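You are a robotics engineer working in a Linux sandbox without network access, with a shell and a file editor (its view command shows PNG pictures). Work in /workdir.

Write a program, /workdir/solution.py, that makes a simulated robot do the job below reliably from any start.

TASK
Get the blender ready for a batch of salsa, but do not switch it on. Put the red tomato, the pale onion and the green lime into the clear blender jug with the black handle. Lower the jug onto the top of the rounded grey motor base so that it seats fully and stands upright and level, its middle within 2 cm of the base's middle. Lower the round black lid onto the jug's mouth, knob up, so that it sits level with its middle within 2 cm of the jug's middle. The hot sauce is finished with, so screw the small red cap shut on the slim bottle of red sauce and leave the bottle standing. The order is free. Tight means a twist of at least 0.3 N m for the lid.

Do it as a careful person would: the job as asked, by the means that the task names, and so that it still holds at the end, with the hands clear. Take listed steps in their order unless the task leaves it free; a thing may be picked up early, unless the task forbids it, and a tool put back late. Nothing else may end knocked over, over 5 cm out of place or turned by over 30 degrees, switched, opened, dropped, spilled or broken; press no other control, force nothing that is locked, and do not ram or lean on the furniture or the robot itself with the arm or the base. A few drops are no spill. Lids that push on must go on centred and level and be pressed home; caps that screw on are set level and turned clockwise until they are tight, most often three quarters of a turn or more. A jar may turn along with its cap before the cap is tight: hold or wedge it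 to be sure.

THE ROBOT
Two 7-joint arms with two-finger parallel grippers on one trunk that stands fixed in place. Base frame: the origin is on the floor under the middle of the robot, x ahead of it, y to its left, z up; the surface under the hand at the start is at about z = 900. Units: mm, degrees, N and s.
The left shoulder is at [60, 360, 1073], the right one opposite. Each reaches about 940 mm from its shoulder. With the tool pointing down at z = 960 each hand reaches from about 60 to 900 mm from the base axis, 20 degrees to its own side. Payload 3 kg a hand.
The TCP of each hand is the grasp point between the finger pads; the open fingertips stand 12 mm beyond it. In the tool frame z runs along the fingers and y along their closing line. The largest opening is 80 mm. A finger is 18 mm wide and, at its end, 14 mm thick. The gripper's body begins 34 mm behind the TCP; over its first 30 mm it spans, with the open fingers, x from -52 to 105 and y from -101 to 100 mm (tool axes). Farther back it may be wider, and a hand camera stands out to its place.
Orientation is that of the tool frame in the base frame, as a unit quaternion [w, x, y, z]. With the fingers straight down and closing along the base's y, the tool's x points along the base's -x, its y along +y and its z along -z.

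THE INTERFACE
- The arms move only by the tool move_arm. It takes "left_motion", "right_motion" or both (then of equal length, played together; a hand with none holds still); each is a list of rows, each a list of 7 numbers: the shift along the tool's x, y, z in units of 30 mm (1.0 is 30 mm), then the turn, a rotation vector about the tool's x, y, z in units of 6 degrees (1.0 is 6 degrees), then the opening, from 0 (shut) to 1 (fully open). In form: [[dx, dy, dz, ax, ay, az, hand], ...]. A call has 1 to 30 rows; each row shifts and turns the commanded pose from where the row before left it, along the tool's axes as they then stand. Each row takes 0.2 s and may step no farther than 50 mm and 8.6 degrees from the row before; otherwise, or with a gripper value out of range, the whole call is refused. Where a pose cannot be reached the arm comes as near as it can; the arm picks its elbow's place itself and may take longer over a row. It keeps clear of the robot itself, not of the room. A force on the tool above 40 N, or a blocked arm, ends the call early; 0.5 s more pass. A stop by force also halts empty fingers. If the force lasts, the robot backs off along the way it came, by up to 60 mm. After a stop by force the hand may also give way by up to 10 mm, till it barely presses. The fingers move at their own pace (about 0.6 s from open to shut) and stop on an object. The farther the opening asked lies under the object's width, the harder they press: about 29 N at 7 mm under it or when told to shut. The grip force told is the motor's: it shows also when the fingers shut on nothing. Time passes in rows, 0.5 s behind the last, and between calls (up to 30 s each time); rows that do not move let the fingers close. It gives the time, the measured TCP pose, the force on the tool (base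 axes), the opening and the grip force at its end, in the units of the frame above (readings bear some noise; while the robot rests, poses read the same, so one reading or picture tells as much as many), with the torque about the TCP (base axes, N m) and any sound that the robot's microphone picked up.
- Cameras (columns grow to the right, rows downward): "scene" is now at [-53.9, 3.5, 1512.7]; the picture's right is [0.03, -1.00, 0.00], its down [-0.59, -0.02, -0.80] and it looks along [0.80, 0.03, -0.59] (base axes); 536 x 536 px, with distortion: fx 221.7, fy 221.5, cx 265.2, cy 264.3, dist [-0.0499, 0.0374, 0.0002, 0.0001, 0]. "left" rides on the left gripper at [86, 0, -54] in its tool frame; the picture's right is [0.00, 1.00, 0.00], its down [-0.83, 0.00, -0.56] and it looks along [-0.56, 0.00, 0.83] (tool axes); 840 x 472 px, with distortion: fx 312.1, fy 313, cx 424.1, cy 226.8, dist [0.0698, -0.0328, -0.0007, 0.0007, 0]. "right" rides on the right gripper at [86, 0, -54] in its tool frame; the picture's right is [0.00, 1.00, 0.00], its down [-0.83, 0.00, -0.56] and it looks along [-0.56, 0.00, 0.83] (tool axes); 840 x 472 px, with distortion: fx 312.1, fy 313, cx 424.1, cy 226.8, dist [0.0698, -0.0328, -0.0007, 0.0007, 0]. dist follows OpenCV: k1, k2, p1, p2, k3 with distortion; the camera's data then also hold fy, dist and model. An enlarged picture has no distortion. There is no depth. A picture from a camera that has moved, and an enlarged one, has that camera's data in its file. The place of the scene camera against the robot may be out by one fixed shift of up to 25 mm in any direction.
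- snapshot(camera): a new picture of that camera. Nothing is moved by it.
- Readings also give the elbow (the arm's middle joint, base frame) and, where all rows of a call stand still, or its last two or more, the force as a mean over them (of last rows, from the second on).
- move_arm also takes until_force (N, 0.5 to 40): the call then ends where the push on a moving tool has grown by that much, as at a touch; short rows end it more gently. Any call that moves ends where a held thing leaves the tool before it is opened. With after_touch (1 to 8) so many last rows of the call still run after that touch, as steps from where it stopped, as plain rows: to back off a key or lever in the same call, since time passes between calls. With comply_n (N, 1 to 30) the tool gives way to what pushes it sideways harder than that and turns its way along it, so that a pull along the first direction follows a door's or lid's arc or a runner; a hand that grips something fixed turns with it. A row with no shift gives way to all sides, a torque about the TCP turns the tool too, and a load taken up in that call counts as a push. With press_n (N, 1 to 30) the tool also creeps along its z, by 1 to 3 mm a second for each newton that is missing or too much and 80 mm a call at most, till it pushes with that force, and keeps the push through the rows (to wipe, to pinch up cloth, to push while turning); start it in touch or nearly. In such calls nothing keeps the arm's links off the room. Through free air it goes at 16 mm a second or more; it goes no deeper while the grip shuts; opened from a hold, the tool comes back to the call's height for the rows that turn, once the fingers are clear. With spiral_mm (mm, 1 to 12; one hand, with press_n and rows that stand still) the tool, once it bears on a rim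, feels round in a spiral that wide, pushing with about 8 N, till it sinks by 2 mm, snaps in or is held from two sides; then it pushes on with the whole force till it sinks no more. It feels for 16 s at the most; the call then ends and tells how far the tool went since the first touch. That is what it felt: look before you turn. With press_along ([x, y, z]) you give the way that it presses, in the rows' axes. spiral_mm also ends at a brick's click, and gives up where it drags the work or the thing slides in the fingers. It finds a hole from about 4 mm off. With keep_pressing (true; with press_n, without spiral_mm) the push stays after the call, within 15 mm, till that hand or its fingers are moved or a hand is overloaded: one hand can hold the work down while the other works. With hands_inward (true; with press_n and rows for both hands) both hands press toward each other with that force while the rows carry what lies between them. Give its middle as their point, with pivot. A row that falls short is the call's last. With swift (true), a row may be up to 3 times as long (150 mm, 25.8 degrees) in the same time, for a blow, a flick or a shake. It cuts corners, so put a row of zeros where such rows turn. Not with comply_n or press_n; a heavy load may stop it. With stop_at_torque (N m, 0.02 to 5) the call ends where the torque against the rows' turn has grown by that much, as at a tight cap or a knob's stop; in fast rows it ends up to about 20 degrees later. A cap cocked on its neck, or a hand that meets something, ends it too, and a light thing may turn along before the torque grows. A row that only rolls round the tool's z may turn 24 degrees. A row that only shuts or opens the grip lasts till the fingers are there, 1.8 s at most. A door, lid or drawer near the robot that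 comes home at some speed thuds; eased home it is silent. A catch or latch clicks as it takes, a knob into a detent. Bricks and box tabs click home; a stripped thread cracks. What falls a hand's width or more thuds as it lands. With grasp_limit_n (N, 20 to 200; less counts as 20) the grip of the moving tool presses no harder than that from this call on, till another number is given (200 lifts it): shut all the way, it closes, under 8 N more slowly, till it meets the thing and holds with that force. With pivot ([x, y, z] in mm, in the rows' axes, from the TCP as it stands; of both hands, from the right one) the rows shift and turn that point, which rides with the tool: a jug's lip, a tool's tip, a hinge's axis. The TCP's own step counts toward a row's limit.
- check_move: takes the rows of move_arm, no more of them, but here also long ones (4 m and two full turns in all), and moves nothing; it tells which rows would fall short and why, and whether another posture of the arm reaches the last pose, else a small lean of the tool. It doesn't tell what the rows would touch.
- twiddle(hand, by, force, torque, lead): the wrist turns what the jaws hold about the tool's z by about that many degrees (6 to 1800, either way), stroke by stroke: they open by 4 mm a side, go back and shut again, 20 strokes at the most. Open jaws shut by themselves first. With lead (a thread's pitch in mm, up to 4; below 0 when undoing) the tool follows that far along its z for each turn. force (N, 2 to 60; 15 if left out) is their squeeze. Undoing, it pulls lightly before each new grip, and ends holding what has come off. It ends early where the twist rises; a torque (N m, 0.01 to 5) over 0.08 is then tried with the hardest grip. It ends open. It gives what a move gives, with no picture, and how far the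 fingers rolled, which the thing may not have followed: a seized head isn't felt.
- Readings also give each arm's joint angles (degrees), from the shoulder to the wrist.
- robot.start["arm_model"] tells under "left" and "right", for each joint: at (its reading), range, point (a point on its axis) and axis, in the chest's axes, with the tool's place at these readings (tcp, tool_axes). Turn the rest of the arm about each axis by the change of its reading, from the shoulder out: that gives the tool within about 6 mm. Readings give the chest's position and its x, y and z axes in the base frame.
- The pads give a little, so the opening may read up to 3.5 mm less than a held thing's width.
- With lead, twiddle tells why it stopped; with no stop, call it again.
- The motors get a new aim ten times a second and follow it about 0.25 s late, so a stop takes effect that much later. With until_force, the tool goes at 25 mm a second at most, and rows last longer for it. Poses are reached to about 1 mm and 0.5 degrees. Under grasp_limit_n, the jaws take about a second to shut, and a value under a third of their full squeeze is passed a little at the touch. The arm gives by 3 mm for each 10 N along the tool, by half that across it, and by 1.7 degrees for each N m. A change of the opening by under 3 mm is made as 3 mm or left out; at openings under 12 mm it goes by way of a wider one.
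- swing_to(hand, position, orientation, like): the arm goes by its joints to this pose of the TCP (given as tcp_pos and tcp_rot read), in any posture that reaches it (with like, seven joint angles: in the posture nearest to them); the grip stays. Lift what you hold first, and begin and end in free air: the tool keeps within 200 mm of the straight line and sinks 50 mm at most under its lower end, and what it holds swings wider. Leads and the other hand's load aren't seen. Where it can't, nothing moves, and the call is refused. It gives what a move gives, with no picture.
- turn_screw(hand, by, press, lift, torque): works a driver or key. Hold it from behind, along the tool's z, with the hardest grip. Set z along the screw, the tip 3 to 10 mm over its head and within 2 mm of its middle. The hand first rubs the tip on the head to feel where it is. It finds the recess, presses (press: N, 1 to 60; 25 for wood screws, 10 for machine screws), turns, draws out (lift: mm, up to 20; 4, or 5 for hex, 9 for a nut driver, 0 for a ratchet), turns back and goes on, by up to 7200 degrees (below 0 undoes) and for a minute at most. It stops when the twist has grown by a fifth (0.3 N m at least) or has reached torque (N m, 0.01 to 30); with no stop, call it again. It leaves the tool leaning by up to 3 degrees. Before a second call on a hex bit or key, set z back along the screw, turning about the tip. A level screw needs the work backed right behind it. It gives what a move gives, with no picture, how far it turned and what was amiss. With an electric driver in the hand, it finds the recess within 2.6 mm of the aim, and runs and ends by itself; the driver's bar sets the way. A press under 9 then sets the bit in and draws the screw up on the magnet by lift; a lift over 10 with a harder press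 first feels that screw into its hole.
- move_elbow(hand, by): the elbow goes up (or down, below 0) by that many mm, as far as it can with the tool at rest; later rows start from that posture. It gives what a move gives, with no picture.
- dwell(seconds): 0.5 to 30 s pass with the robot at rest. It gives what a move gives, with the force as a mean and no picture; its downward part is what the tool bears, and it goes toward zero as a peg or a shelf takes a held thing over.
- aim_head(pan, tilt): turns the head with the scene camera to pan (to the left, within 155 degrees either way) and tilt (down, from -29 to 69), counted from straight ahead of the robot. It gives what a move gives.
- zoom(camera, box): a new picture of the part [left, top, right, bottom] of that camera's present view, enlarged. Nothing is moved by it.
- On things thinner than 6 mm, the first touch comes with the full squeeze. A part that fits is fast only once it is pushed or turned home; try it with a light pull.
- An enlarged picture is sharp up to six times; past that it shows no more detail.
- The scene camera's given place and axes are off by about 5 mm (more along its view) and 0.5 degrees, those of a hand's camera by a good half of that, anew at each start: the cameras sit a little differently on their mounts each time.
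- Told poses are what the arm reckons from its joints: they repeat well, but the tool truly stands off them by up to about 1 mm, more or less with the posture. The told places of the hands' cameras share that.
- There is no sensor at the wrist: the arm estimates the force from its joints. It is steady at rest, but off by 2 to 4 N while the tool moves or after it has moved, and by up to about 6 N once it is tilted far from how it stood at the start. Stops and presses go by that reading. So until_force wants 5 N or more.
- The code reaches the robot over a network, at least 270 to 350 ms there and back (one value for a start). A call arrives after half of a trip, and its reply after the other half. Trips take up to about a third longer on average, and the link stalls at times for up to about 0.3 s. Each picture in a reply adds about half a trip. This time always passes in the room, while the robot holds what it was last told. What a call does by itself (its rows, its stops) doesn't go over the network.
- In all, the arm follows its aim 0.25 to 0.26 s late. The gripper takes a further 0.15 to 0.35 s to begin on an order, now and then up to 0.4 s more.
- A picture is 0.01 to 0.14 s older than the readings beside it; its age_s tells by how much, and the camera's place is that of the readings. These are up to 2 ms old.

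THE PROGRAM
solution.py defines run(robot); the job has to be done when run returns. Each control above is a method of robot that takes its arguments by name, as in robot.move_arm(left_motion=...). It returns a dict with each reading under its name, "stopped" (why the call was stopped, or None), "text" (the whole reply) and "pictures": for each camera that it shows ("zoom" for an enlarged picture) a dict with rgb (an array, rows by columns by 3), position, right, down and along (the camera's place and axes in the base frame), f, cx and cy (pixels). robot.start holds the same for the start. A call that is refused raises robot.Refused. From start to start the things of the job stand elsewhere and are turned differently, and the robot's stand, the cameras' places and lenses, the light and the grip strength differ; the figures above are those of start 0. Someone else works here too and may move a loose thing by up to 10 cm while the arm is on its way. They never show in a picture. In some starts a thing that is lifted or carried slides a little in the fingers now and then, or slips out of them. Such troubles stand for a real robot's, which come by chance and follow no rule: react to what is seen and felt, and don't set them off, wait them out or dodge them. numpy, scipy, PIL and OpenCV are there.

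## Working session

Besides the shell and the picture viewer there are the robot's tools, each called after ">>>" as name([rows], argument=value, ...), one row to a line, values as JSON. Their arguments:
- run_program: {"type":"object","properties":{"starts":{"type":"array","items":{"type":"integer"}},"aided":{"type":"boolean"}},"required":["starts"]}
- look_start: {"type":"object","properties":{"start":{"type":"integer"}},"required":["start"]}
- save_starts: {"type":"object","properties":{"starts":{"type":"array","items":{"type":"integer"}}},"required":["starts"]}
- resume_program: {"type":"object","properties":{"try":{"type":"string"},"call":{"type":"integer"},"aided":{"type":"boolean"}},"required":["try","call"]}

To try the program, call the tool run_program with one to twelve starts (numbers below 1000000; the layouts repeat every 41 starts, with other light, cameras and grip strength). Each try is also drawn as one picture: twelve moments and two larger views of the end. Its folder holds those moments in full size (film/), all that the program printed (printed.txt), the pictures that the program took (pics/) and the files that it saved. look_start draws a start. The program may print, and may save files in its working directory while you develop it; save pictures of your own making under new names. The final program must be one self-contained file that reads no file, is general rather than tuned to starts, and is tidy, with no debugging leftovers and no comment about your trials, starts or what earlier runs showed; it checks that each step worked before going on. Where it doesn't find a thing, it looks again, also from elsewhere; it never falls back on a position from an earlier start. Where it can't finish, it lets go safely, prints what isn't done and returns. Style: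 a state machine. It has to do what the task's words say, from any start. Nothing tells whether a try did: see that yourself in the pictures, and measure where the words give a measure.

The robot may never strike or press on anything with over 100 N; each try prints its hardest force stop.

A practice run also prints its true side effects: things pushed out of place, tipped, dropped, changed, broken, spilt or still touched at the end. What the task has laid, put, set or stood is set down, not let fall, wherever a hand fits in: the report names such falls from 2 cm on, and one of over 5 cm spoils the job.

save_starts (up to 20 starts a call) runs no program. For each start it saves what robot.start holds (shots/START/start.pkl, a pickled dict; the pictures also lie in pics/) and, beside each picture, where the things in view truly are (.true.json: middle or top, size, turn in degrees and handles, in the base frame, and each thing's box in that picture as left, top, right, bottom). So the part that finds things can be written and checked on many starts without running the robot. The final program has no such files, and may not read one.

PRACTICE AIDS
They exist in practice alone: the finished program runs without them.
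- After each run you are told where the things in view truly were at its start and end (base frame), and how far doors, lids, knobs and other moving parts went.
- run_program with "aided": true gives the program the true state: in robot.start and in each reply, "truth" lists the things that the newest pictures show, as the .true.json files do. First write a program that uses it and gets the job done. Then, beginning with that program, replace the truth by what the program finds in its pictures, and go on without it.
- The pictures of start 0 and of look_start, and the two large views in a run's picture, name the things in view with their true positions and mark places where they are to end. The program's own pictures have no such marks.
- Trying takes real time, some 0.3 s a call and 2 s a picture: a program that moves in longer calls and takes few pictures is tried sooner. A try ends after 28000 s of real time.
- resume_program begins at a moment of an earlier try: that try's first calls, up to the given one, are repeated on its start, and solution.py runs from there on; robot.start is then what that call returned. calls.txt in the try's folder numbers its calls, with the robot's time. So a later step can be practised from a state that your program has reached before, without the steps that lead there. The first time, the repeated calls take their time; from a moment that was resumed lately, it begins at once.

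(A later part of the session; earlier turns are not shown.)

>>> run_program(starts=[9,3017,3019,3025,3026,40,31,6,0,3022,3020,3053], aided=true)

```text
start 9: the program ran to its end; ended at 108 s after 34 calls; force stops 0; side effects: none; picture: runs/073_start9/film.png
truly, at the start (base frame, mm): tomato middle [520.0, -314.0, 925.0], turned 90.0 degrees; blender jug middle [681.0, 138.0, 1003.0], turned -90.0 degrees; onion middle [429.0, -55.0, 939.0], turned -81.0 degrees; lime middle [446.0, -176.0, 923.0], turned -168.0 degrees; blender middle [615.0, -158.0, 975.0], turned -74.0 degrees; blender lid middle [525.0, 137.0, 919.0], turned 1.0 degrees; hot sauce bottle middle [597.0, -316.0, 991.0], turned 61.0 degrees; microwave time dial middle [433.0, 311.0, 1057.0], turned to 0.0 degrees (shut 0.0, open 330.0); blender drive middle [615.0, -158.0, 1046.0], turned to -0.0 degrees (shut 0.0, open 180.0); blender speed dial middle [526.0, -184.0, 985.0], turned to 0.0 degrees (shut 0.0, open 120.0); microwave start button middle [442.0, 289.0, 949.0], slid to -0.0 (shut 0.0, open 2.0)
truly, at the end (base frame, mm): tomato middle [703.0, 162.0, 962.0], turned -117.0 degrees; blender jug middle [681.0, 138.0, 1003.0], turned -90.0 degrees; onion middle [429.0, -55.0, 939.0], turned -81.0 degrees; lime middle [446.0, -176.0, 923.0], turned -168.0 degrees; blender middle [615.0, -158.0, 975.0], turned -74.0 degrees; blender lid middle [525.0, 137.0, 919.0], turned 1.0 degrees; hot sauce bottle middle [597.0, -316.0, 991.0], turned 61.0 degrees; microwave time dial middle [433.0, 311.0, 1057.0], turned to 0.0 degrees (shut 0.0, open 330.0); microwave door middle [458.0, 556.0, 1051.0], turned to 0.0 degrees (shut 0.0, open 100.0)
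truly, parts that move: microwave time dial turns from 0 (shut) to 330 (open) degrees: 0 at the start, 0 to 0 on the way, 0 at the end; blender drive turns from 0 (shut) to 180 (open) degrees: -0 at the start, -0 to -0 on the way, -0 at the end; blender speed dial turns from 0 (shut) to 120 (open) degrees: 0 at the start, 0 to 0 on the way, 0 at the end; microwave start button slides from 0 (shut) to 2 (open) mm: -0 at the start, -0 to -0 on the way, -0 at the end; microwave door turns from 0 (shut) to 100 (open) degrees: 0 at the start, 0 to 0 on the way, 0 at the end; microwave stop button slides from 0 (shut) to 2 (open) mm: -0 at the start, -0 to -0 on the way, -0 at the end; microwave turntable turns from 0 (shut) to 90 (open) degrees: 0 at the start, 0 to 0 on the way, 0 at the end
63.6:69.0/0.1 63.6:63.6/3.8! d:63.6/3.4 d:63.6/3.3 d:63.6/3.6 63.6:63.6/2.8 63.6:63.6/3.4 63.6:63.6/3.7 63.6:63.6/3.4 63.6:63.6/3.0 63.6:63.6/3.5

start 3017: the program ran to its end; ended at 116 s after 35 calls; force stops 0; side effects: none; picture: runs/073_start3017/film.png
truly, at the start (base frame, mm): tomato middle [325.0, -25.0, 925.0], turned 106.0 degrees; blender jug middle [724.0, 269.0, 1003.0], turned -90.0 degrees; onion middle [340.0, 180.0, 939.0], turned -90.0 degrees; lime middle [309.0, -122.0, 923.0], turned -134.0 degrees; blender middle [540.0, 72.0, 975.0], turned -77.0 degrees; blender lid middle [505.0, 268.0, 919.0], turned -177.0 degrees; hot sauce bottle middle [402.0, -126.0, 991.0], turned 53.0 degrees; microwave time dial middle [333.0, 511.0, 1057.0], turned to 0.0 degrees (shut 0.0, open 330.0); blender drive middle [540.0, 72.0, 1046.0], turned to -0.0 degrees (shut 0.0, open 180.0); blender speed dial middle [450.0, 51.0, 985.0], turned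 to 0.0 degrees (shut 0.0, open 120.0); microwave start button middle [342.0, 489.0, 949.0], slid to -0.0 (shut 0.0, open 2.0)
truly, at the end (base frame, mm): tomato middle [716.0, 311.0, 955.0], turned 140.0 degrees; blender jug middle [724.0, 269.0, 1003.0], turned -90.0 degrees; onion middle [340.0, 180.0, 939.0], turned -90.0 degrees; lime middle [309.0, -122.0, 923.0], turned -134.0 degrees; blender middle [540.0, 72.0, 975.0], turned -77.0 degrees; blender lid middle [505.0, 268.0, 919.0], turned -177.0 degrees; hot sauce bottle middle [402.0, -126.0, 991.0], turned 53.0 degrees; microwave time dial middle [333.0, 511.0, 1057.0], turned to 0.0 degrees (shut 0.0, open 330.0)
truly, parts that move: microwave time dial turns from 0 (shut) to 330 (open) degrees: 0 at the start, 0 to 0 on the way, 0 at the end; blender drive turns from 0 (shut) to 180 (open) degrees: -0 at the start, -0 to -0 on the way, -0 at the end; blender speed dial turns from 0 (shut) to 120 (open) degrees: 0 at the start, 0 to 0 on the way, 0 at the end; microwave start button slides from 0 (shut) to 2 (open) mm: -0 at the start, -0 to -0 on the way, -0 at the end; right steel cupboard sliding door slides from 0 (shut) to 440 (open) mm: 0 at the start, 0 to 0 on the way, 0 at the end; microwave stop button slides from 0 (shut) to 2 (open) mm: -0 at the start, -0 to -0 on the way, -0 at the end
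63.6:69.0/0.1 63.6:62.2/2.8 d:62.2/2.8 d:62.2/3.1 d:62.2/3.4 63.6:62.2/3.2 63.6:62.4/3.5 63.6:62.2/3.2 63.6:62.2/3.3 63.6:62.2/3.2

start 3019: the program ran to its end; ended at 131 s after 45 calls; force stops 0; side effects: none; picture: runs/073_start3019/film.png
truly, at the start (base frame, mm): tomato middle [478.0, -226.0, 925.0], turned 6.0 degrees; blender jug middle [753.0, 193.0, 1003.0], turned -90.0 degrees; onion middle [605.0, 28.0, 939.0], turned 170.0 degrees; lime middle [505.0, -66.0, 923.0], turned -64.0 degrees; blender middle [779.0, -40.0, 975.0], turned 23.0 degrees; blender lid middle [516.0, 216.0, 919.0], turned 102.0 degrees; hot sauce bottle middle [623.0, -214.0, 991.0], turned -180.0 degrees; microwave time dial middle [483.0, 362.0, 1057.0], turned to 0.0 degrees (shut 0.0, open 330.0)
truly, at the end (base frame, mm): tomato middle [763.0, 218.0, 957.0], turned 20.0 degrees; blender jug middle [753.0, 193.0, 1003.0], turned -90.0 degrees; onion middle [605.0, 28.0, 939.0], turned 170.0 degrees; lime middle [505.0, -66.0, 923.0], turned -64.0 degrees; blender middle [779.0, -40.0, 975.0], turned 23.0 degrees; blender lid middle [516.0, 216.0, 919.0], turned 102.0 degrees; hot sauce bottle middle [623.0, -214.0, 991.0], turned -180.0 degrees; microwave time dial middle [483.0, 362.0, 1057.0], turned to 0.0 degrees (shut 0.0, open 330.0)
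truly, parts that move: microwave time dial turns from 0 (shut) to 330 (open) degrees: 0 at the start, 0 to 0 on the way, 0 at the end; blender drive turns from 0 (shut) to 180 (open) degrees: -0 at the start, -0 to -0 on the way, -0 at the end; microwave start button slides from 0 (shut) to 2 (open) mm: -0 at the start, -0 to -0 on the way, -0 at the end; microwave stop button slides from 0 (shut) to 2 (open) mm: -0 at the start, -0 to -0 on the way, -0 at the end; blender speed dial turns from 0 (shut) to 120 (open) degrees: 0 at the start, 0 to 0 on the way, 0 at the end; microwave turntable turns from 0 (shut) to 90 (open) degrees: 0 at the start, 0 to 0 on the way, 0 at the end
63.6:69.1/0.0 63.6:62.1/2.7 d:62.1/2.7 d:62.1/3.0 d:62.1/2.5 62.9:68.0/0.0 62.9:62.9/1.0 d:62.9/1.1 d:62.9/1.5 d:62.9/1.5 62.2:67.0/0.0 62.2:62.6/1.8 d:62.6/2.2 d:62.6/1.9 d:62.6/1.3 61.5:66.7/0.1 61.5:61.8/3.1 d:61.8/3.0 d:61.8/2.5 d:61.8/3.1 61.5:61.8/3.5 61.5:61.8/3.0 61.5:61.8/3.1 61.5:61.8/2.9 61.5:61.8/3.0

start 3025: the program ran to its end; ended at 142 s after 36 calls; force stops 0; side effects: none; picture: runs/073_start3025/film.png
truly, at the start (base frame, mm): tomato middle [490.0, 231.0, 925.0], turned 158.0 degrees; blender jug middle [550.0, 638.0, 1003.0], turned -45.0 degrees; onion middle [360.0, 373.0, 939.0], turned -85.0 degrees; lime middle [506.0, 424.0, 923.0], turned -32.0 degrees; blender middle [767.0, 503.0, 975.0], turned 125.0 degrees; blender lid middle [363.0, 581.0, 919.0], turned -141.0 degrees; hot sauce bottle middle [403.0, 267.0, 991.0], turned 77.0 degrees; right wall cupboard door middle [510.0, 617.0, 1799.0], turned to 0.0 degrees (shut 0.0, open 108.0)
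truly, at the end (base frame, mm): tomato middle [555.0, 667.0, 962.0], turned 152.0 degrees; blender jug middle [550.0, 638.0, 1003.0], turned -45.0 degrees; onion middle [360.0, 373.0, 939.0], turned -85.0 degrees; lime middle [506.0, 424.0, 923.0], turned -32.0 degrees; blender middle [767.0, 503.0, 975.0], turned 125.0 degrees; blender lid middle [363.0, 581.0, 919.0], turned -141.0 degrees; hot sauce bottle middle [403.0, 267.0, 991.0], turned 77.0 degrees
truly, parts that move: right wall cupboard door turns from 0 (shut) to 108 (open) degrees: 0 at the start, 0 to 0 on the way, 0 at the end; blender drive turns from 0 (shut) to 180 (open) degrees: -0 at the start, -0 to -0 on the way, -0 at the end; microwave start button slides from 0 (shut) to 2 (open) mm: -0 at the start, -0 to -0 on the way, -0 at the end
63.6:69.1/0.1 63.6:62.6/3.7 d:62.3/2.7 d:62.3/3.0 d:62.3/3.0 63.6:62.3/2.9 63.6:62.3/2.9 63.6:62.3/3.5 63.6:62.3/3.0 63.6:62.3/3.3

start 3026: the program ran to its end; ended at 116 s after 32 calls; force stops 0; side effects: none; picture: runs/073_start3026/film.png
truly, at the start (base frame, mm): tomato middle [417.0, -304.0, 925.0], turned -89.0 degrees; blender jug middle [747.0, 144.0, 1003.0], turned -90.0 degrees; onion middle [467.0, -8.0, 939.0], turned -8.0 degrees; lime middle [653.0, -163.0, 923.0], turned -8.0 degrees; blender middle [794.0, -139.0, 975.0], turned 95.0 degrees; blender lid middle [455.0, 147.0, 919.0], turned -12.0 degrees; hot sauce bottle middle [566.0, -272.0, 991.0], turned 147.0 degrees; microwave time dial middle [433.0, 312.0, 1057.0], turned to 0.0 degrees (shut 0.0, open 330.0)
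truly, at the end (base frame, mm): tomato middle [757.0, 187.0, 955.0], turned -109.0 degrees; blender jug middle [747.0, 144.0, 1003.0], turned -90.0 degrees; onion middle [467.0, -8.0, 939.0], turned -8.0 degrees; lime middle [653.0, -163.0, 923.0], turned -8.0 degrees; blender middle [794.0, -139.0, 975.0], turned 95.0 degrees; blender lid middle [455.0, 147.0, 919.0], turned -12.0 degrees; hot sauce bottle middle [566.0, -272.0, 991.0], turned 147.0 degrees; microwave time dial middle [433.0, 312.0, 1057.0], turned to 0.0 degrees (shut 0.0, open 330.0); microwave door middle [458.0, 556.0, 1051.0], turned to 0.0 degrees (shut 0.0, open 100.0)
truly, parts that move: microwave time dial turns from 0 (shut) to 330 (open) degrees: 0 at the start, 0 to 0 on the way, 0 at the end; microwave door turns from 0 (shut) to 100 (open) degrees: 0 at the start, 0 to 0 on the way, 0 at the end; blender drive turns from 0 (shut) to 180 (open) degrees: -0 at the start, -0 to -0 on the way, -0 at the end; microwave start button slides from 0 (shut) to 2 (open) mm: -0 at the start, -0 to -0 on the way, -0 at the end; microwave stop button slides from 0 (shut) to 2 (open) mm: -0 at the start, -0 to -0 on the way, -0 at the end; microwave turntable turns from 0 (shut) to 90 (open) degrees: 0 at the start, 0 to 0 on the way, 0 at the end; blender speed dial turns from 0 (shut) to 120 (open) degrees: 0 at the start, 0 to 0 on the way, 0 at the end
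63.6:69.0/0.0 63.6:63.1/3.2 d:63.1/3.3 d:63.1/3.5 d:63.1/3.2 63.6:63.1/3.1 63.6:63.1/3.1 63.6:63.1/3.1 63.6:63.1/3.2 63.6:63.1/2.2

start 40: the program ran to its end; ended at 150 s after 57 calls; force stops 0; side effects: none; picture: runs/073_start40/film.png
truly, at the start (base frame, mm): tomato middle [481.0, -210.0, 925.0], turned 44.0 degrees; blender jug middle [660.0, 241.0, 1003.0], turned -90.0 degrees; onion middle [490.0, 80.0, 939.0], turned -90.0 degrees; lime middle [488.0, -71.0, 923.0], turned 13.0 degrees; blender middle [638.0, -37.0, 975.0], turned -80.0 degrees; blender lid middle [496.0, 204.0, 919.0], turned -180.0 degrees; hot sauce bottle middle [624.0, -222.0, 991.0], turned -33.0 degrees; blender drive middle [638.0, -37.0, 1046.0], turned to -0.0 degrees (shut 0.0, open 180.0); microwave time dial middle [483.0, 412.0, 1057.0], turned to 0.0 degrees (shut 0.0, open 330.0); blender speed dial middle [547.0, -53.0, 985.0], turned to 0.0 degrees (shut 0.0, open 120.0)
truly, at the end (base frame, mm): tomato middle [676.0, 277.0, 955.0], turned 73.0 degrees; blender jug middle [660.0, 241.0, 1003.0], turned -90.0 degrees; onion middle [490.0, 80.0, 939.0], turned -90.0 degrees; lime middle [488.0, -71.0, 923.0], turned 13.0 degrees; blender middle [638.0, -37.0, 975.0], turned -80.0 degrees; blender lid middle [496.0, 204.0, 919.0], turned -180.0 degrees; hot sauce bottle middle [624.0, -222.0, 991.0], turned -33.0 degrees; microwave time dial middle [483.0, 412.0, 1057.0], turned to 0.0 degrees (shut 0.0, open 330.0)
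truly, parts that move: blender drive turns from 0 (shut) to 180 (open) degrees: -0 at the start, -0 to -0 on the way, -0 at the end; microwave time dial turns from 0 (shut) to 330 (open) degrees: 0 at the start, 0 to 0 on the way, 0 at the end; blender speed dial turns from 0 (shut) to 120 (open) degrees: 0 at the start, 0 to 0 on the way, 0 at the end; microwave start button slides from 0 (shut) to 2 (open) mm: -0 at the start, -0 to -0 on the way, -0 at the end; microwave stop button slides from 0 (shut) to 2 (open) mm: -0 at the start, -0 to -0 on the way, -0 at the end; microwave door turns from 0 (shut) to 100 (open) degrees: 0 at the start, 0 to 0 on the way, 0 at the end; microwave turntable turns from 0 (shut) to 90 (open) degrees: 0 at the start, 0 to 0 on the way, 0 at the end
63.6:69.0/0.0 63.6:62.4/2.6 d:62.4/2.8 d:62.4/2.6 d:62.4/2.5 62.9:67.7/0.1 62.9:63.4/2.0 d:63.4/1.6 d:63.4/1.7 d:63.4/1.5 62.2:67.3/0.0 62.2:63.0/1.9 d:63.0/2.0 d:63.0/1.9 d:63.0/1.4 61.5:67.0/0.1 61.5:63.0/1.9 d:57.8/14.5 d:62.0/1.2 d:62.0/0.8 60.8:66.0/0.0 60.8:61.4/1.3! d:61.7/1.7 d:61.7/1.8 d:61.7/2.0 60.1:65.7/0.0 60.1:61.1/8.5 d:61.1/2.3 d:61.1/2.8 d:61.1/2.5 60.1:61.1/1.8 60.1:61.1/2.3 60.1:61.1/3.0 60.1:61.1/2.6 60.1:61.1/2.6

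start 31: the program ran to its end; ended at 127 s after 43 calls; force stops 0; side effects: none; picture: runs/073_start31/film.png
truly, at the start (base frame, mm): tomato middle [541.0, -239.0, 925.0], turned -180.0 degrees; blender jug middle [825.0, 81.0, 1003.0], turned -90.0 degrees; onion middle [436.0, 54.0, 939.0], turned 7.0 degrees; lime middle [593.0, 42.0, 923.0], turned -174.0 degrees; blender middle [620.0, -90.0, 975.0], turned -90.0 degrees; blender lid middle [441.0, 214.0, 919.0], turned -110.0 degrees; hot sauce bottle middle [398.0, -133.0, 991.0], turned 105.0 degrees; blender drive middle [620.0, -90.0, 1046.0], turned to -0.0 degrees (shut 0.0, open 180.0); blender speed dial middle [527.0, -90.0, 985.0], turned to 0.0 degrees (shut 0.0, open 120.0); microwave time dial middle [433.0, 362.0, 1057.0], turned to 0.0 degrees (shut 0.0, open 330.0)
truly, at the end (base frame, mm): tomato middle [846.0, 119.0, 961.0], turned -29.0 degrees; blender jug middle [825.0, 81.0, 1003.0], turned -90.0 degrees; onion middle [436.0, 54.0, 939.0], turned 7.0 degrees; lime middle [593.0, 42.0, 923.0], turned -174.0 degrees; blender middle [620.0, -90.0, 975.0], turned -90.0 degrees; blender lid middle [441.0, 214.0, 919.0], turned -110.0 degrees; hot sauce bottle middle [398.0, -133.0, 991.0], turned 105.0 degrees; microwave time dial middle [433.0, 362.0, 1057.0], turned to 0.0 degrees (shut 0.0, open 330.0)
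truly, parts that move: blender drive turns from 0 (shut) to 180 (open) degrees: -0 at the start, -0 to -0 on the way, -0 at the end; blender speed dial turns from 0 (shut) to 120 (open) degrees: 0 at the start, 0 to 0 on the way, 0 at the end; microwave time dial turns from 0 (shut) to 330 (open) degrees: 0 at the start, 0 to 0 on the way, 0 at the end
63.6:69.0/0.0 63.6:62.5/2.7 d:62.5/2.4 d:62.5/3.2 d:62.5/2.7 62.9:67.5/0.1 62.9:63.2/1.6 d:63.2/2.0 d:63.2/1.7 d:63.2/1.5 62.2:67.2/0.1 62.2:62.2/3.3 d:62.2/3.5 d:62.2/2.9 d:62.2/2.9 62.2:62.2/3.1 62.2:62.2/2.8 62.2:62.2/3.0 62.2:62.2/3.3 62.2:62.2/3.1

start 6: the program ran to its end; ended at 136 s after 50 calls; force stops 0; side effects: none; picture: runs/073_start6/film.png
truly, at the start (base frame, mm): tomato middle [449.0, -232.0, 925.0], turned -123.0 degrees; blender jug middle [746.0, 134.0, 1003.0], turned -90.0 degrees; onion middle [522.0, -3.0, 939.0], turned -179.0 degrees; lime middle [566.0, -140.0, 923.0], turned 123.0 degrees; blender middle [754.0, -132.0, 975.0], turned -169.0 degrees; blender lid middle [460.0, 150.0, 919.0], turned 35.0 degrees; hot sauce bottle middle [557.0, -285.0, 991.0], turned 133.0 degrees; microwave time dial middle [433.0, 311.0, 1057.0], turned to 0.0 degrees (shut 0.0, open 330.0); microwave start button middle [442.0, 289.0, 949.0], slid to -0.0 (shut 0.0, open 2.0); blender drive middle [754.0, -132.0, 1046.0], turned to -0.0 degrees (shut 0.0, open 180.0); microwave stop button middle [442.0, 333.0, 949.0], slid to -0.0 (shut 0.0, open 2.0)
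truly, at the end (base frame, mm): tomato middle [763.0, 171.0, 955.0], turned 162.0 degrees; blender jug middle [746.0, 134.0, 1003.0], turned -90.0 degrees; onion middle [522.0, -3.0, 939.0], turned -179.0 degrees; lime middle [566.0, -140.0, 923.0], turned 123.0 degrees; blender middle [754.0, -132.0, 975.0], turned -169.0 degrees; blender lid middle [460.0, 150.0, 919.0], turned 35.0 degrees; hot sauce bottle middle [557.0, -285.0, 991.0], turned 133.0 degrees; microwave time dial middle [433.0, 311.0, 1057.0], turned to 0.0 degrees (shut 0.0, open 330.0); microwave door middle [458.0, 556.0, 1051.0], turned to 0.0 degrees (shut 0.0, open 100.0)
truly, parts that move: microwave time dial turns from 0 (shut) to 330 (open) degrees: 0 at the start, 0 to 0 on the way, 0 at the end; microwave start button slides from 0 (shut) to 2 (open) mm: -0 at the start, -0 to -0 on the way, -0 at the end; blender drive turns from 0 (shut) to 180 (open) degrees: -0 at the start, -0 to -0 on the way, -0 at the end; microwave stop button slides from 0 (shut) to 2 (open) mm: -0 at the start, -0 to -0 on the way, -0 at the end; microwave door turns from 0 (shut) to 100 (open) degrees: 0 at the start, 0 to 0 on the way, 0 at the end; blender speed dial turns from 0 (shut) to 120 (open) degrees: 0 at the start, 0 to 0 on the way, 0 at the end; right steel cupboard sliding door slides from 0 (shut) to 440 (open) mm: 0 at the start, 0 to 0 on the way, 0 at the end; microwave turntable turns from 0 (shut) to 90 (open) degrees: 0 at the start, 0 to 0 on the way, 0 at the end
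63.6:69.0/0.1 63.6:62.1/3.0 d:62.1/2.7 d:62.1/3.4 d:62.1/2.6 62.9:68.1/0.0 62.9:63.2/1.1 d:63.2/1.4 d:63.2/1.9 d:63.2/0.8 62.2:67.4/0.1 62.2:62.8/2.1 d:62.8/1.5 d:62.8/1.0 d:62.8/2.1 61.5:66.7/0.0 61.5:61.6/9.8 d:61.6/0.0 d:61.6/0.1 d:61.6/0.1 60.3:65.8/0.0 60.3:58.9/2.8 d:58.9/3.5 d:58.9/3.3 d:58.9/3.5 60.3:58.9/3.0 60.3:58.9/3.4 60.3:58.9/3.0 60.3:58.9/2.7 60.3:58.9/3.2

start 0: the program ran to its end; ended at 141 s after 55 calls; force stops 0; side effects: none; picture: runs/073_start0/film.png
truly, at the start (base frame, mm): tomato middle [522.0, -209.0, 925.0], turned 128.0 degrees; blender jug middle [663.0, 152.0, 1003.0], turned -90.0 degrees; onion middle [499.0, 9.0, 939.0], turned -109.0 degrees; lime middle [491.0, -109.0, 923.0], turned -28.0 degrees; blender middle [706.0, -102.0, 975.0], turned -101.0 degrees; blender lid middle [495.0, 204.0, 919.0], turned 97.0 degrees; hot sauce bottle middle [815.0, -246.0, 991.0], turned 56.0 degrees; microwave time dial middle [483.0, 362.0, 1057.0], turned to 0.0 degrees (shut 0.0, open 330.0)
truly, at the end (base frame, mm): tomato middle [659.0, 187.0, 957.0], turned 87.0 degrees; blender jug middle [663.0, 152.0, 1003.0], turned -90.0 degrees; onion middle [499.0, 9.0, 939.0], turned -109.0 degrees; lime middle [491.0, -109.0, 923.0], turned -28.0 degrees; blender middle [706.0, -102.0, 975.0], turned -101.0 degrees; blender lid middle [495.0, 204.0, 919.0], turned 97.0 degrees; hot sauce bottle middle [815.0, -246.0, 991.0], turned 56.0 degrees; microwave time dial middle [483.0, 362.0, 1057.0], turned to 0.0 degrees (shut 0.0, open 330.0)
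truly, parts that move: microwave time dial turns from 0 (shut) to 330 (open) degrees: 0 at the start, 0 to 0 on the way, 0 at the end; blender drive turns from 0 (shut) to 180 (open) degrees: -0 at the start, -0 to -0 on the way, -0 at the end; blender speed dial turns from 0 (shut) to 120 (open) degrees: 0 at the start, 0 to 0 on the way, 0 at the end; microwave start button slides from 0 (shut) to 2 (open) mm: -0 at the start, -0 to -0 on the way, -0 at the end; microwave stop button slides from 0 (shut) to 2 (open) mm: -0 at the start, -0 to -0 on the way, -0 at the end; microwave door turns from 0 (shut) to 100 (open) degrees: 0 at the start, 0 to 0 on the way, 0 at the end
63.6:68.8/0.0 63.6:60.3/17.2 d:63.6/7.4 d:64.0/0.0 d:63.6/1.0 62.4:67.7/0.1 62.4:58.8/17.4! d:62.5/0.7 d:62.5/1.8 d:62.5/1.2 61.7:66.6/0.1 61.7:62.2/1.8 d:62.2/2.0 d:62.2/1.3 d:62.2/2.0 61.0:66.2/0.0 61.0:60.7/8.5 d:61.4/1.2 d:57.0/16.9 d:61.4/1.6 60.3:65.5/0.0 60.3:61.0/1.7 d:61.0/2.0 d:61.0/2.0 d:61.0/1.6 59.6:65.1/0.1 59.6:60.3/3.7 d:59.9/4.0 d:59.9/3.3 d:59.9/3.6 59.6:59.9/3.2 59.6:59.9/4.0 59.6:59.9/3.3 59.6:59.9/3.2 59.6:59.9/3.4

start 3022: the program ran to its end; ended at 108 s after 33 calls; force stops 0; side effects: none; picture: runs/073_start3022/film.png
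truly, at the start (base frame, mm): tomato middle [476.0, -223.0, 925.0], turned -8.0 degrees; blender jug middle [694.0, 176.0, 1003.0], turned -90.0 degrees; onion middle [416.0, 32.0, 939.0], turned 112.0 degrees; lime middle [448.0, -111.0, 923.0], turned -27.0 degrees; blender middle [620.0, -90.0, 975.0], turned -90.0 degrees; blender lid middle [434.0, 218.0, 919.0], turned -74.0 degrees; hot sauce bottle middle [617.0, -275.0, 991.0], turned 12.0 degrees; blender drive middle [620.0, -90.0, 1046.0], turned to -0.0 degrees (shut 0.0, open 180.0); blender speed dial middle [527.0, -90.0, 985.0], turned to 0.0 degrees (shut 0.0, open 120.0); microwave time dial middle [433.0, 361.0, 1057.0], turned to 0.0 degrees (shut 0.0, open 330.0)
truly, at the end (base frame, mm): tomato middle [695.0, 194.0, 957.0], turned 62.0 degrees; blender jug middle [694.0, 176.0, 1003.0], turned -90.0 degrees; onion middle [416.0, 32.0, 939.0], turned 112.0 degrees; lime middle [448.0, -111.0, 923.0], turned -27.0 degrees; blender middle [620.0, -90.0, 975.0], turned -90.0 degrees; blender lid middle [434.0, 218.0, 919.0], turned -74.0 degrees; hot sauce bottle middle [617.0, -275.0, 991.0], turned 12.0 degrees; microwave time dial middle [433.0, 361.0, 1057.0], turned to 0.0 degrees (shut 0.0, open 330.0)
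truly, parts that move: blender drive turns from 0 (shut) to 180 (open) degrees: -0 at the start, -0 to -0 on the way, -0 at the end; blender speed dial turns from 0 (shut) to 120 (open) degrees: 0 at the start, 0 to 0 on the way, 0 at the end; microwave time dial turns from 0 (shut) to 330 (open) degrees: 0 at the start, 0 to 0 on the way, 0 at the end; microwave start button slides from 0 (shut) to 2 (open) mm: -0 at the start, -0 to -0 on the way, -0 at the end; microwave stop button slides from 0 (shut) to 2 (open) mm: -0 at the start, -0 to -0 on the way, -0 at the end; microwave turntable turns from 0 (shut) to 90 (open) degrees: 0 at the start, 0 to 0 on the way, 0 at the end
63.6:69.0/0.0 63.6:62.6/3.6 d:62.5/3.3 d:62.5/3.1 d:62.5/3.1 63.6:62.5/3.3 63.6:62.5/2.8 63.6:62.5/3.5 63.6:62.5/3.1 63.6:62.5/3.6

start 3020: the program ran to its end; ended at 118 s after 36 calls; force stops 0; side effects: none; picture: runs/073_start3020/film.png
truly, at the start (base frame, mm): tomato middle [508.0, -248.0, 925.0], turned 3.0 degrees; blender jug middle [727.0, 131.0, 1003.0], turned -90.0 degrees; onion middle [513.0, 38.0, 939.0], turned -137.0 degrees; lime middle [507.0, -127.0, 923.0], turned -178.0 degrees; blender middle [690.0, -114.0, 975.0], turned -83.0 degrees; blender lid middle [514.0, 223.0, 919.0], turned -25.0 degrees; hot sauce bottle middle [653.0, -264.0, 991.0], turned -75.0 degrees; microwave time dial middle [483.0, 362.0, 1057.0], turned to 0.0 degrees (shut 0.0, open 330.0); blender drive middle [690.0, -114.0, 1046.0], turned to -0.0 degrees (shut 0.0, open 180.0); microwave start button middle [492.0, 340.0, 949.0], slid to -0.0 (shut 0.0, open 2.0); blender speed dial middle [598.0, -126.0, 985.0], turned to 0.0 degrees (shut 0.0,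 open 120.0); microwave stop button middle [492.0, 384.0, 949.0], slid to -0.0 (shut 0.0, open 2.0)
truly, at the end (base frame, mm): tomato middle [711.0, 144.0, 955.0], turned 25.0 degrees; blender jug middle [727.0, 131.0, 1003.0], turned -90.0 degrees; onion middle [513.0, 38.0, 939.0], turned -137.0 degrees; lime middle [507.0, -127.0, 923.0], turned -178.0 degrees; blender middle [690.0, -114.0, 975.0], turned -83.0 degrees; blender lid middle [514.0, 223.0, 919.0], turned -25.0 degrees; hot sauce bottle middle [653.0, -264.0, 991.0], turned -75.0 degrees; microwave time dial middle [483.0, 362.0, 1057.0], turned to 0.0 degrees (shut 0.0, open 330.0)
truly, parts that move: microwave time dial turns from 0 (shut) to 330 (open) degrees: 0 at the start, 0 to 0 on the way, 0 at the end; blender drive turns from 0 (shut) to 180 (open) degrees: -0 at the start, -0 to -0 on the way, -0 at the end; microwave start button slides from 0 (shut) to 2 (open) mm: -0 at the start, -0 to -0 on the way, -0 at the end; blender speed dial turns from 0 (shut) to 120 (open) degrees: 0 at the start, 0 to 0 on the way, 0 at the end; microwave stop button slides from 0 (shut) to 2 (open) mm: -0 at the start, -0 to -0 on the way, -0 at the end
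63.6:69.2/0.0 63.6:62.3/3.5 d:62.3/4.1 d:62.3/3.9 d:62.3/4.1 63.6:62.3/3.0 63.6:62.3/3.2 63.6:62.3/3.2 63.6:62.3/3.3 63.6:62.3/2.9

start 3053: the program ran to its end; ended at 105 s after 34 calls; force stops 0; side effects: none; picture: runs/073_start3053/film.png
truly, at the start (base frame, mm): tomato middle [458.0, -147.0, 925.0], turned -17.0 degrees; blender jug middle [760.0, 195.0, 1003.0], turned -90.0 degrees; onion middle [571.0, -19.0, 939.0], turned -156.0 degrees; lime middle [456.0, -8.0, 923.0], turned -126.0 degrees; blender middle [810.0, -36.0, 975.0], turned 176.0 degrees; blender lid middle [482.0, 231.0, 919.0], turned 94.0 degrees; hot sauce bottle middle [599.0, -169.0, 991.0], turned 57.0 degrees; microwave time dial middle [483.0, 411.0, 1057.0], turned to 0.0 degrees (shut 0.0, open 330.0); microwave start button middle [492.0, 389.0, 949.0], slid to -0.0 (shut 0.0, open 2.0); microwave stop button middle [492.0, 433.0, 949.0], slid to -0.0 (shut 0.0, open 2.0); microwave door middle [508.0, 656.0, 1051.0], turned to 0.0 degrees (shut 0.0, open 100.0)
truly, at the end (base frame, mm): tomato middle [777.0, 221.0, 956.0], turned 42.0 degrees; blender jug middle [760.0, 195.0, 1003.0], turned -90.0 degrees; onion middle [571.0, -19.0, 939.0], turned -156.0 degrees; lime middle [456.0, -8.0, 923.0], turned -126.0 degrees; blender middle [810.0, -36.0, 975.0], turned 176.0 degrees; blender lid middle [482.0, 231.0, 919.0], turned 94.0 degrees; hot sauce bottle middle [599.0, -169.0, 991.0], turned 57.0 degrees; microwave time dial middle [483.0, 411.0, 1057.0], turned to 0.0 degrees (shut 0.0, open 330.0)
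truly, parts that move: microwave time dial turns from 0 (shut) to 330 (open) degrees: 0 at the start, 0 to 0 on the way, 0 at the end; microwave start button slides from 0 (shut) to 2 (open) mm: -0 at the start, -0 to -0 on the way, -0 at the end; microwave stop button slides from 0 (shut) to 2 (open) mm: -0 at the start, -0 to -0 on the way, -0 at the end; microwave door turns from 0 (shut) to 100 (open) degrees: 0 at the start, 0 to 0 on the way, 0 at the end; blender drive turns from 0 (shut) to 180 (open) degrees: -0 at the start, -0 to -0 on the way, -0 at the end; blender speed dial turns from 0 (shut) to 120 (open) degrees: 0 at the start, 0 to 0 on the way, 0 at the end
63.6:69.0/0.0 63.6:62.1/3.3 d:62.1/3.5 d:62.1/2.7 d:62.1/3.0 63.6:62.1/2.8 63.6:62.1/3.0 63.6:62.1/2.8 63.6:62.1/3.4 63.6:62.1/3.1
```

```bash
cd /workdir && cp dev/final_v5.py solution.py
```

```text
(no output)
```

```bash
cd /workdir && cat > solution.py <<'E'
import numpy as np, time
from scipy.spatial.transform import Rotation
def run(robot):
    R=Rotation.from_quat(np.roll(robot.start['right_tcp_rot'],-1)).as_matrix()
    def show(tag,r): print(f"{tag}:{r['right_opening']}/{r['right_grip_force']}{'!' if r.get('stopped') else ''}",end=' '); return r.get('stopped')
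    def row(o,d=(0,0,0),w=(0,0,0)): return [*(np.array(d,float)@R/30),*w,o/80]
    for o in [62.3,62.7,63.1]:
        r=robot.move_arm(right_motion=[row(o+5,(0,0,.3)),row(o+5)]); show('open',r)
        r=robot.move_arm(right_motion=[row(o,(0,0,-.3))]); show(o,r)
        r=robot.dwell(seconds=.5); show('d',r)
        r=robot.dwell(seconds=.5); show('d',r)
        rows=[row(o,(0,0,8))]*2+[row(o,(-35,0,0))]*2+[row(o,(35,0,0))]*2+[row(o,(0,0,45)),row(o),row(o,(0,0,-45)),row(o)]+[row(o,(0,0,-8))]*2
        if show('up',robot.move_arm(right_motion=rows[:8])): return
        if show('down',robot.move_arm(right_motion=rows[8:])): return
        print()
E
```

```text
(no output)
```

>>> resume_program(try="069_start3053", call=99)

```text
start 3053: the program ran to its end; ended at 256 s after 5 calls; force stops 0; side effects: tomato is still touched; picture: runs/074_start3053/film.png
truly, at the start (base frame, mm): tomato middle [458.0, -147.0, 925.0], turned -17.0 degrees; blender jug middle [760.0, 195.0, 1003.0], turned -90.0 degrees; onion middle [571.0, -19.0, 939.0], turned -156.0 degrees; lime middle [456.0, -8.0, 923.0], turned -126.0 degrees; blender middle [810.0, -36.0, 975.0], turned 176.0 degrees; blender lid middle [482.0, 231.0, 919.0], turned 94.0 degrees; hot sauce bottle middle [599.0, -169.0, 991.0], turned 57.0 degrees; microwave time dial middle [483.0, 411.0, 1057.0], turned to 0.0 degrees (shut 0.0, open 330.0); microwave start button middle [492.0, 389.0, 949.0], slid to -0.0 (shut 0.0, open 2.0); microwave stop button middle [492.0, 433.0, 949.0], slid to -0.0 (shut 0.0, open 2.0); microwave door middle [508.0, 656.0, 1051.0], turned to 0.0 degrees (shut 0.0, open 100.0)
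truly, at the end (base frame, mm): tomato middle [457.0, -148.0, 931.0], turned -17.0 degrees; blender jug middle [783.0, -41.0, 1153.0], turned -169.0 degrees; onion middle [827.0, -46.0, 1119.0], turned -162.0 degrees; lime middle [780.0, -10.0, 1130.0], turned -118.0 degrees; blender middle [810.0, -36.0, 975.0], turned 176.0 degrees; blender lid middle [482.0, 231.0, 919.0], turned 94.0 degrees; hot sauce bottle middle [599.0, -169.0, 991.0], turned 57.0 degrees; lid middle [750.0, -200.0, 909.0], turned -90.0 degrees; microwave time dial middle [483.0, 411.0, 1057.0], turned to 0.0 degrees (shut 0.0, open 330.0); blender speed dial middle [817.0, 56.0, 985.0], turned to 0.0 degrees (shut 0.0, open 120.0)
truly, parts that move: microwave time dial turns from 0 (shut) to 330 (open) degrees: 0 at the start, 0 to 0 on the way, 0 at the end; microwave start button slides from 0 (shut) to 2 (open) mm: -0 at the start, -0 to -0 on the way, -0 at the end; microwave stop button slides from 0 (shut) to 2 (open) mm: -0 at the start, -0 to -0 on the way, -0 at the end; microwave door turns from 0 (shut) to 100 (open) degrees: 0 at the start, 0 to 0 on the way, 0 at the end; blender speed dial turns from 0 (shut) to 120 (open) degrees: 0 at the start, 0 to 0 on the way, 0 at the end
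open:66.9/0.1 62.3:62.5/1.9 d:62.5/2.2 d:62.5/2.2 up:62.3/2.1!
```

```bash
cd /workdir && cp dev/final_v5.py solution.py; grep -n "def feel_for_tomato" -A16 dev/final_v2.py dev/final_v1.py | cut -c1-170; grep -l "tomato is not in the hand" runs/*/printed.txt
```

```text
dev/final_v2.py:1571:    def feel_for_tomato(self):
dev/final_v2.py-1572-        """Shuts a little farther each time till the tomato is just held: asked for more, the jaws would crush it."""
dev/final_v2.py-1573-        hand, body = self.plan.hand, self.body
dev/final_v2.py-1574-        while body.asked[hand] > 56:
dev/final_v2.py-1575-            first = body.read(hand, "grip_force")
dev/final_v2.py-1576-            body.grip(hand, body.asked[hand])
dev/final_v2.py-1577-            force = (first + body.read(hand, "grip_force")) / 2
dev/final_v2.py-1578-            if 2.4 < force < 7:
dev/final_v2.py-1579-                return
dev/final_v2.py-1580-            opening = body.asked[hand] - (1 if force < 1.2 else 0.6)
dev/final_v2.py-1581-            body.grip(hand, opening + 5)
dev/final_v2.py-1582-            body.grip(hand, opening)
dev/final_v2.py-1583-
dev/final_v2.py-1584-    def let_go(self):
dev/final_v2.py-1585-        """Opens the hand and draws it clear. The thing is taken to be where it was left, till it has been seen."""
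dev/final_v2.py-1586-        plan, world = self.plan, self.world
dev/final_v2.py-1587-        place = self.body.pose(plan.hand)[0]
--
dev/final_v1.py:1569:    def feel_for_tomato(self):
dev/final_v1.py-1570-        """Shuts a little farther each time till the tomato is just held: asked for more, the jaws would crush it."""
dev/final_v1.py-1571-        hand, body = self.plan.hand, self.body
dev/final_v1.py-1572-        while body.asked[hand] > 56:
dev/final_v1.py-1573-            first = body.read(hand, "grip_force")
dev/final_v1.py-1574-            body.grip(hand, body.asked[hand])
dev/final_v1.py-1575-            force = (first + body.read(hand, "grip_force")) / 2
dev/final_v1.py-1576-            if 2.4 < force < 7:
dev/final_v1.py-1577-                return
dev/final_v1.py-1578-            opening = body.asked[hand] - (1 if force < 1.2 else 0.6)
dev/final_v1.py-1579-            body.grip(hand, opening + 5)
dev/final_v1.py-1580-            body.grip(hand, opening)
dev/final_v1.py-1581-
dev/final_v1.py-1582-    def let_go(self):
dev/final_v1.py-1583-        """Opens the hand and draws it clear. The thing is taken to be where it was left, till it has been seen."""
dev/final_v1.py-1584-        plan, world = self.plan, self.world
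dev/final_v1.py-1585-        place = self.body.pose(plan.hand)[0]
runs/019_start0/printed.txt
runs/019_start1/printed.txt
runs/025_start10/printed.txt
runs/025_start6/printed.txt
runs/025_start9/printed.txt
runs/048_start2/printed.txt
runs/059_start3024/printed.txt
runs/061_start3025/printed.txt
```

```bash
cd /workdir && cat > solution.py <<'E'
import numpy as np, time
def run(robot):
    def show(tag,r): print(f"{tag}:{r['right_opening']}/{r['right_grip_force']}{'!' if r.get('stopped') else ''}",end=' ')
    def row(o,dz=0): return [0,0,dz,0,0,0,o/80]
    for o in [65.4,65,64.6,64.3,64,63.8,63.6,63.6,63.4,63.2,63,62.8,63.6,64,63.3,64.3]:
        r=robot.move_arm(right_motion=[row(o+5,-.01),row(o+5)]); show('open',r)
        r=robot.move_arm(right_motion=[row(o,.01)]); show(o,r)
        r=robot.dwell(seconds=.5); show('d',r)
        r=robot.dwell(seconds=.5); show('d',r)
        print()
E
```

```text
(no output)
```

>>> resume_program(try="069_start3053", call=99)

```text
start 3053: the program ran to its end; ended at 345 s after 64 calls; force stops 0; side effects: tomato is still touched; picture: runs/075_start3053/film.png
truly, at the start (base frame, mm): tomato middle [458.0, -147.0, 925.0], turned -17.0 degrees; blender jug middle [760.0, 195.0, 1003.0], turned -90.0 degrees; onion middle [571.0, -19.0, 939.0], turned -156.0 degrees; lime middle [456.0, -8.0, 923.0], turned -126.0 degrees; blender middle [810.0, -36.0, 975.0], turned 176.0 degrees; blender lid middle [482.0, 231.0, 919.0], turned 94.0 degrees; hot sauce bottle middle [599.0, -169.0, 991.0], turned 57.0 degrees; microwave time dial middle [483.0, 411.0, 1057.0], turned to 0.0 degrees (shut 0.0, open 330.0); microwave start button middle [492.0, 389.0, 949.0], slid to -0.0 (shut 0.0, open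 2.0); microwave stop button middle [492.0, 433.0, 949.0], slid to -0.0 (shut 0.0, open 2.0); microwave door middle [508.0, 656.0, 1051.0], turned to 0.0 degrees (shut 0.0, open 100.0)
truly, at the end (base frame, mm): tomato middle [457.0, -148.0, 925.0], turned -17.0 degrees; blender jug middle [783.0, -41.0, 1153.0], turned -169.0 degrees; onion middle [827.0, -46.0, 1119.0], turned -162.0 degrees; lime middle [780.0, -10.0, 1130.0], turned -118.0 degrees; blender middle [810.0, -36.0, 975.0], turned 176.0 degrees; blender lid middle [482.0, 231.0, 919.0], turned 94.0 degrees; hot sauce bottle middle [599.0, -169.0, 991.0], turned 57.0 degrees; lid middle [750.0, -200.0, 909.0], turned -90.0 degrees; microwave time dial middle [483.0, 411.0, 1057.0], turned to 0.0 degrees (shut 0.0, open 330.0); blender speed dial middle [817.0, 56.0, 985.0], turned to 0.0 degrees (shut 0.0, open 120.0)
truly, parts that move: microwave time dial turns from 0 (shut) to 330 (open) degrees: 0 at the start, 0 to 0 on the way, 0 at the end; microwave start button slides from 0 (shut) to 2 (open) mm: -0 at the start, -0 to -0 on the way, -0 at the end; microwave stop button slides from 0 (shut) to 2 (open) mm: -0 at the start, -0 to -0 on the way, -0 at the end; microwave door turns from 0 (shut) to 100 (open) degrees: 0 at the start, 0 to 0 on the way, 0 at the end; blender speed dial turns from 0 (shut) to 120 (open) degrees: 0 at the start, 0 to 0 on the way, 0 at the end
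open:70.9/0.1 65.4:65.9/0.1 d:65.9/0.0 d:65.9/0.0 
open:69.9/0.1 65:65.0/0.0 d:65.0/0.0 d:65.0/0.1 
open:69.9/0.0 64.6:65.0/0.1 d:65.0/0.0 d:65.0/0.1 
open:69.0/0.1 64.3:64.0/0.1 d:64.0/0.3 d:64.0/0.4 
open:69.0/0.1 64:64.0/0.8 d:64.0/0.5 d:64.0/0.5 
open:69.2/0.0 63.8:64.2/0.6 d:64.2/0.7 d:64.2/0.2 
open:68.2/0.1 63.6:63.5/1.3 d:63.5/1.3 d:63.5/0.4 
open:68.6/0.0 63.6:63.6/1.0 d:63.6/0.8 d:63.6/0.7 
open:68.8/0.0 63.4:61.9/3.9 d:61.9/3.0 d:61.9/3.3 
open:67.8/0.1 63.2:63.3/1.2 d:63.3/1.4 d:63.3/1.1 
open:68.2/0.0 63:61.8/3.2 d:61.8/3.3 d:61.8/3.3 
open:67.8/0.0 62.8:63.3/0.9 d:63.3/1.6 d:63.3/1.0 
open:68.2/0.1 63.6:63.5/1.0 d:63.5/1.1 d:63.5/1.4 
open:69.3/0.1 64:64.4/0.1 d:64.4/0.1 d:64.4/0.1 
open:68.4/0.0 63.3:61.9/3.5 d:61.9/3.1 d:61.9/3.5 
open:69.0/0.0 64.3:64.0/0.1 d:64.0/0.3 d:64.0/0.2
```

```bash
cd /workdir && cp dev/final_v5.py solution.py
```

```text
(no output)
```

```bash
cd /workdir && cat > solution.py <<'E'
import numpy as np, time
def run(robot):
    def show(tag,r): print(f"{tag}:{r['right_opening']}/{r['right_grip_force']}{'!' if r.get('stopped') else ''}",end=' ')
    def row(o,dz=0): return [0,0,dz,0,0,0,o/80]
    for s in [4,5.6,6.5,8,11]:
      for o in [63.6,63.4,63.2,63.0,63.3]:
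        r=robot.move_arm(right_motion=[row(o+s,-.01),row(o+s)]); show(f'open{s}',r)
        r=robot.move_arm(right_motion=[row(o,.01)])
        r=robot.dwell(seconds=1); show(o,r); print('|',end=' ')
      print()
E
```

```text
(no output)
```

>>> resume_program(try="069_start3053", call=99)

```text
start 3053: the program ran to its end; ended at 372 s after 75 calls; force stops 0; side effects: tomato is still touched; picture: runs/076_start3053/film.png
truly, at the start (base frame, mm): tomato middle [458.0, -147.0, 925.0], turned -17.0 degrees; blender jug middle [760.0, 195.0, 1003.0], turned -90.0 degrees; onion middle [571.0, -19.0, 939.0], turned -156.0 degrees; lime middle [456.0, -8.0, 923.0], turned -126.0 degrees; blender middle [810.0, -36.0, 975.0], turned 176.0 degrees; blender lid middle [482.0, 231.0, 919.0], turned 94.0 degrees; hot sauce bottle middle [599.0, -169.0, 991.0], turned 57.0 degrees; microwave time dial middle [483.0, 411.0, 1057.0], turned to 0.0 degrees (shut 0.0, open 330.0); microwave start button middle [492.0, 389.0, 949.0], slid to -0.0 (shut 0.0, open 2.0); microwave stop button middle [492.0, 433.0, 949.0], slid to -0.0 (shut 0.0, open 2.0); microwave door middle [508.0, 656.0, 1051.0], turned to 0.0 degrees (shut 0.0, open 100.0)
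truly, at the end (base frame, mm): tomato middle [457.0, -148.0, 925.0], turned -18.0 degrees; blender jug middle [783.0, -41.0, 1153.0], turned -169.0 degrees; onion middle [827.0, -46.0, 1119.0], turned -162.0 degrees; lime middle [780.0, -10.0, 1130.0], turned -118.0 degrees; blender middle [810.0, -36.0, 975.0], turned 176.0 degrees; blender lid middle [482.0, 231.0, 919.0], turned 94.0 degrees; hot sauce bottle middle [599.0, -169.0, 991.0], turned 57.0 degrees; lid middle [750.0, -200.0, 909.0], turned -90.0 degrees; microwave time dial middle [483.0, 411.0, 1057.0], turned to 0.0 degrees (shut 0.0, open 330.0); blender speed dial middle [817.0, 56.0, 985.0], turned to 0.0 degrees (shut 0.0, open 120.0)
truly, parts that move: microwave time dial turns from 0 (shut) to 330 (open) degrees: 0 at the start, 0 to 0 on the way, 0 at the end; microwave start button slides from 0 (shut) to 2 (open) mm: -0 at the start, -0 to -0 on the way, -0 at the end; microwave stop button slides from 0 (shut) to 2 (open) mm: -0 at the start, -0 to -0 on the way, -0 at the end; microwave door turns from 0 (shut) to 100 (open) degrees: 0 at the start, 0 to 0 on the way, 0 at the end; blender speed dial turns from 0 (shut) to 120 (open) degrees: 0 at the start, 0 to 0 on the way, 0 at the end
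open4:67.8/0.1 63.6:61.9/2.9 | open4:67.1/0.0 63.4:63.3/1.1 | open4:67.3/0.0 63.2:63.5/1.2 | open4:67.5/0.0 63.0:63.1/1.8 | open4:67.1/0.0 63.3:63.3/1.5 | 
open5.6:69.3/0.1 63.6:63.5/1.5 | open5.6:69.5/0.0 63.4:61.9/2.7 | open5.6:69.0/0.2 63.2:63.3/1.1 | open5.6:68.2/0.1 63.0:61.8/3.4 | open5.6:68.8/0.0 63.3:61.9/2.7 | 
open6.5:69.9/0.0 63.6:61.9/2.9 | open6.5:69.9/0.1 63.4:63.3/1.5 | open6.5:69.3/0.1 63.2:63.5/0.5 | open6.5:69.5/0.1 63.0:62.9/1.2 | open6.5:69.9/0.1 63.3:63.3/1.2 | 
open8:71.2/0.0 63.6:63.5/1.3 | open8:71.4/0.0 63.4:61.8/2.8 | open8:70.9/0.1 63.2:63.3/1.3 | open8:71.2/0.1 63.0:61.8/3.1 | open8:70.9/0.0 63.3:63.3/0.9 | 
open11:74.3/0.0 63.6:63.5/1.4 | open11:74.5/0.2 63.4:63.6/0.0 | open11:74.7/0.0 63.2:61.9/3.4 | open11:73.9/0.0 63.0:63.3/0.9 | open11:74.3/0.1 63.3:63.5/1.3 |
```

```bash
cd /workdir && cp dev/final_v5.py solution.py
```

```text
(no output)
```

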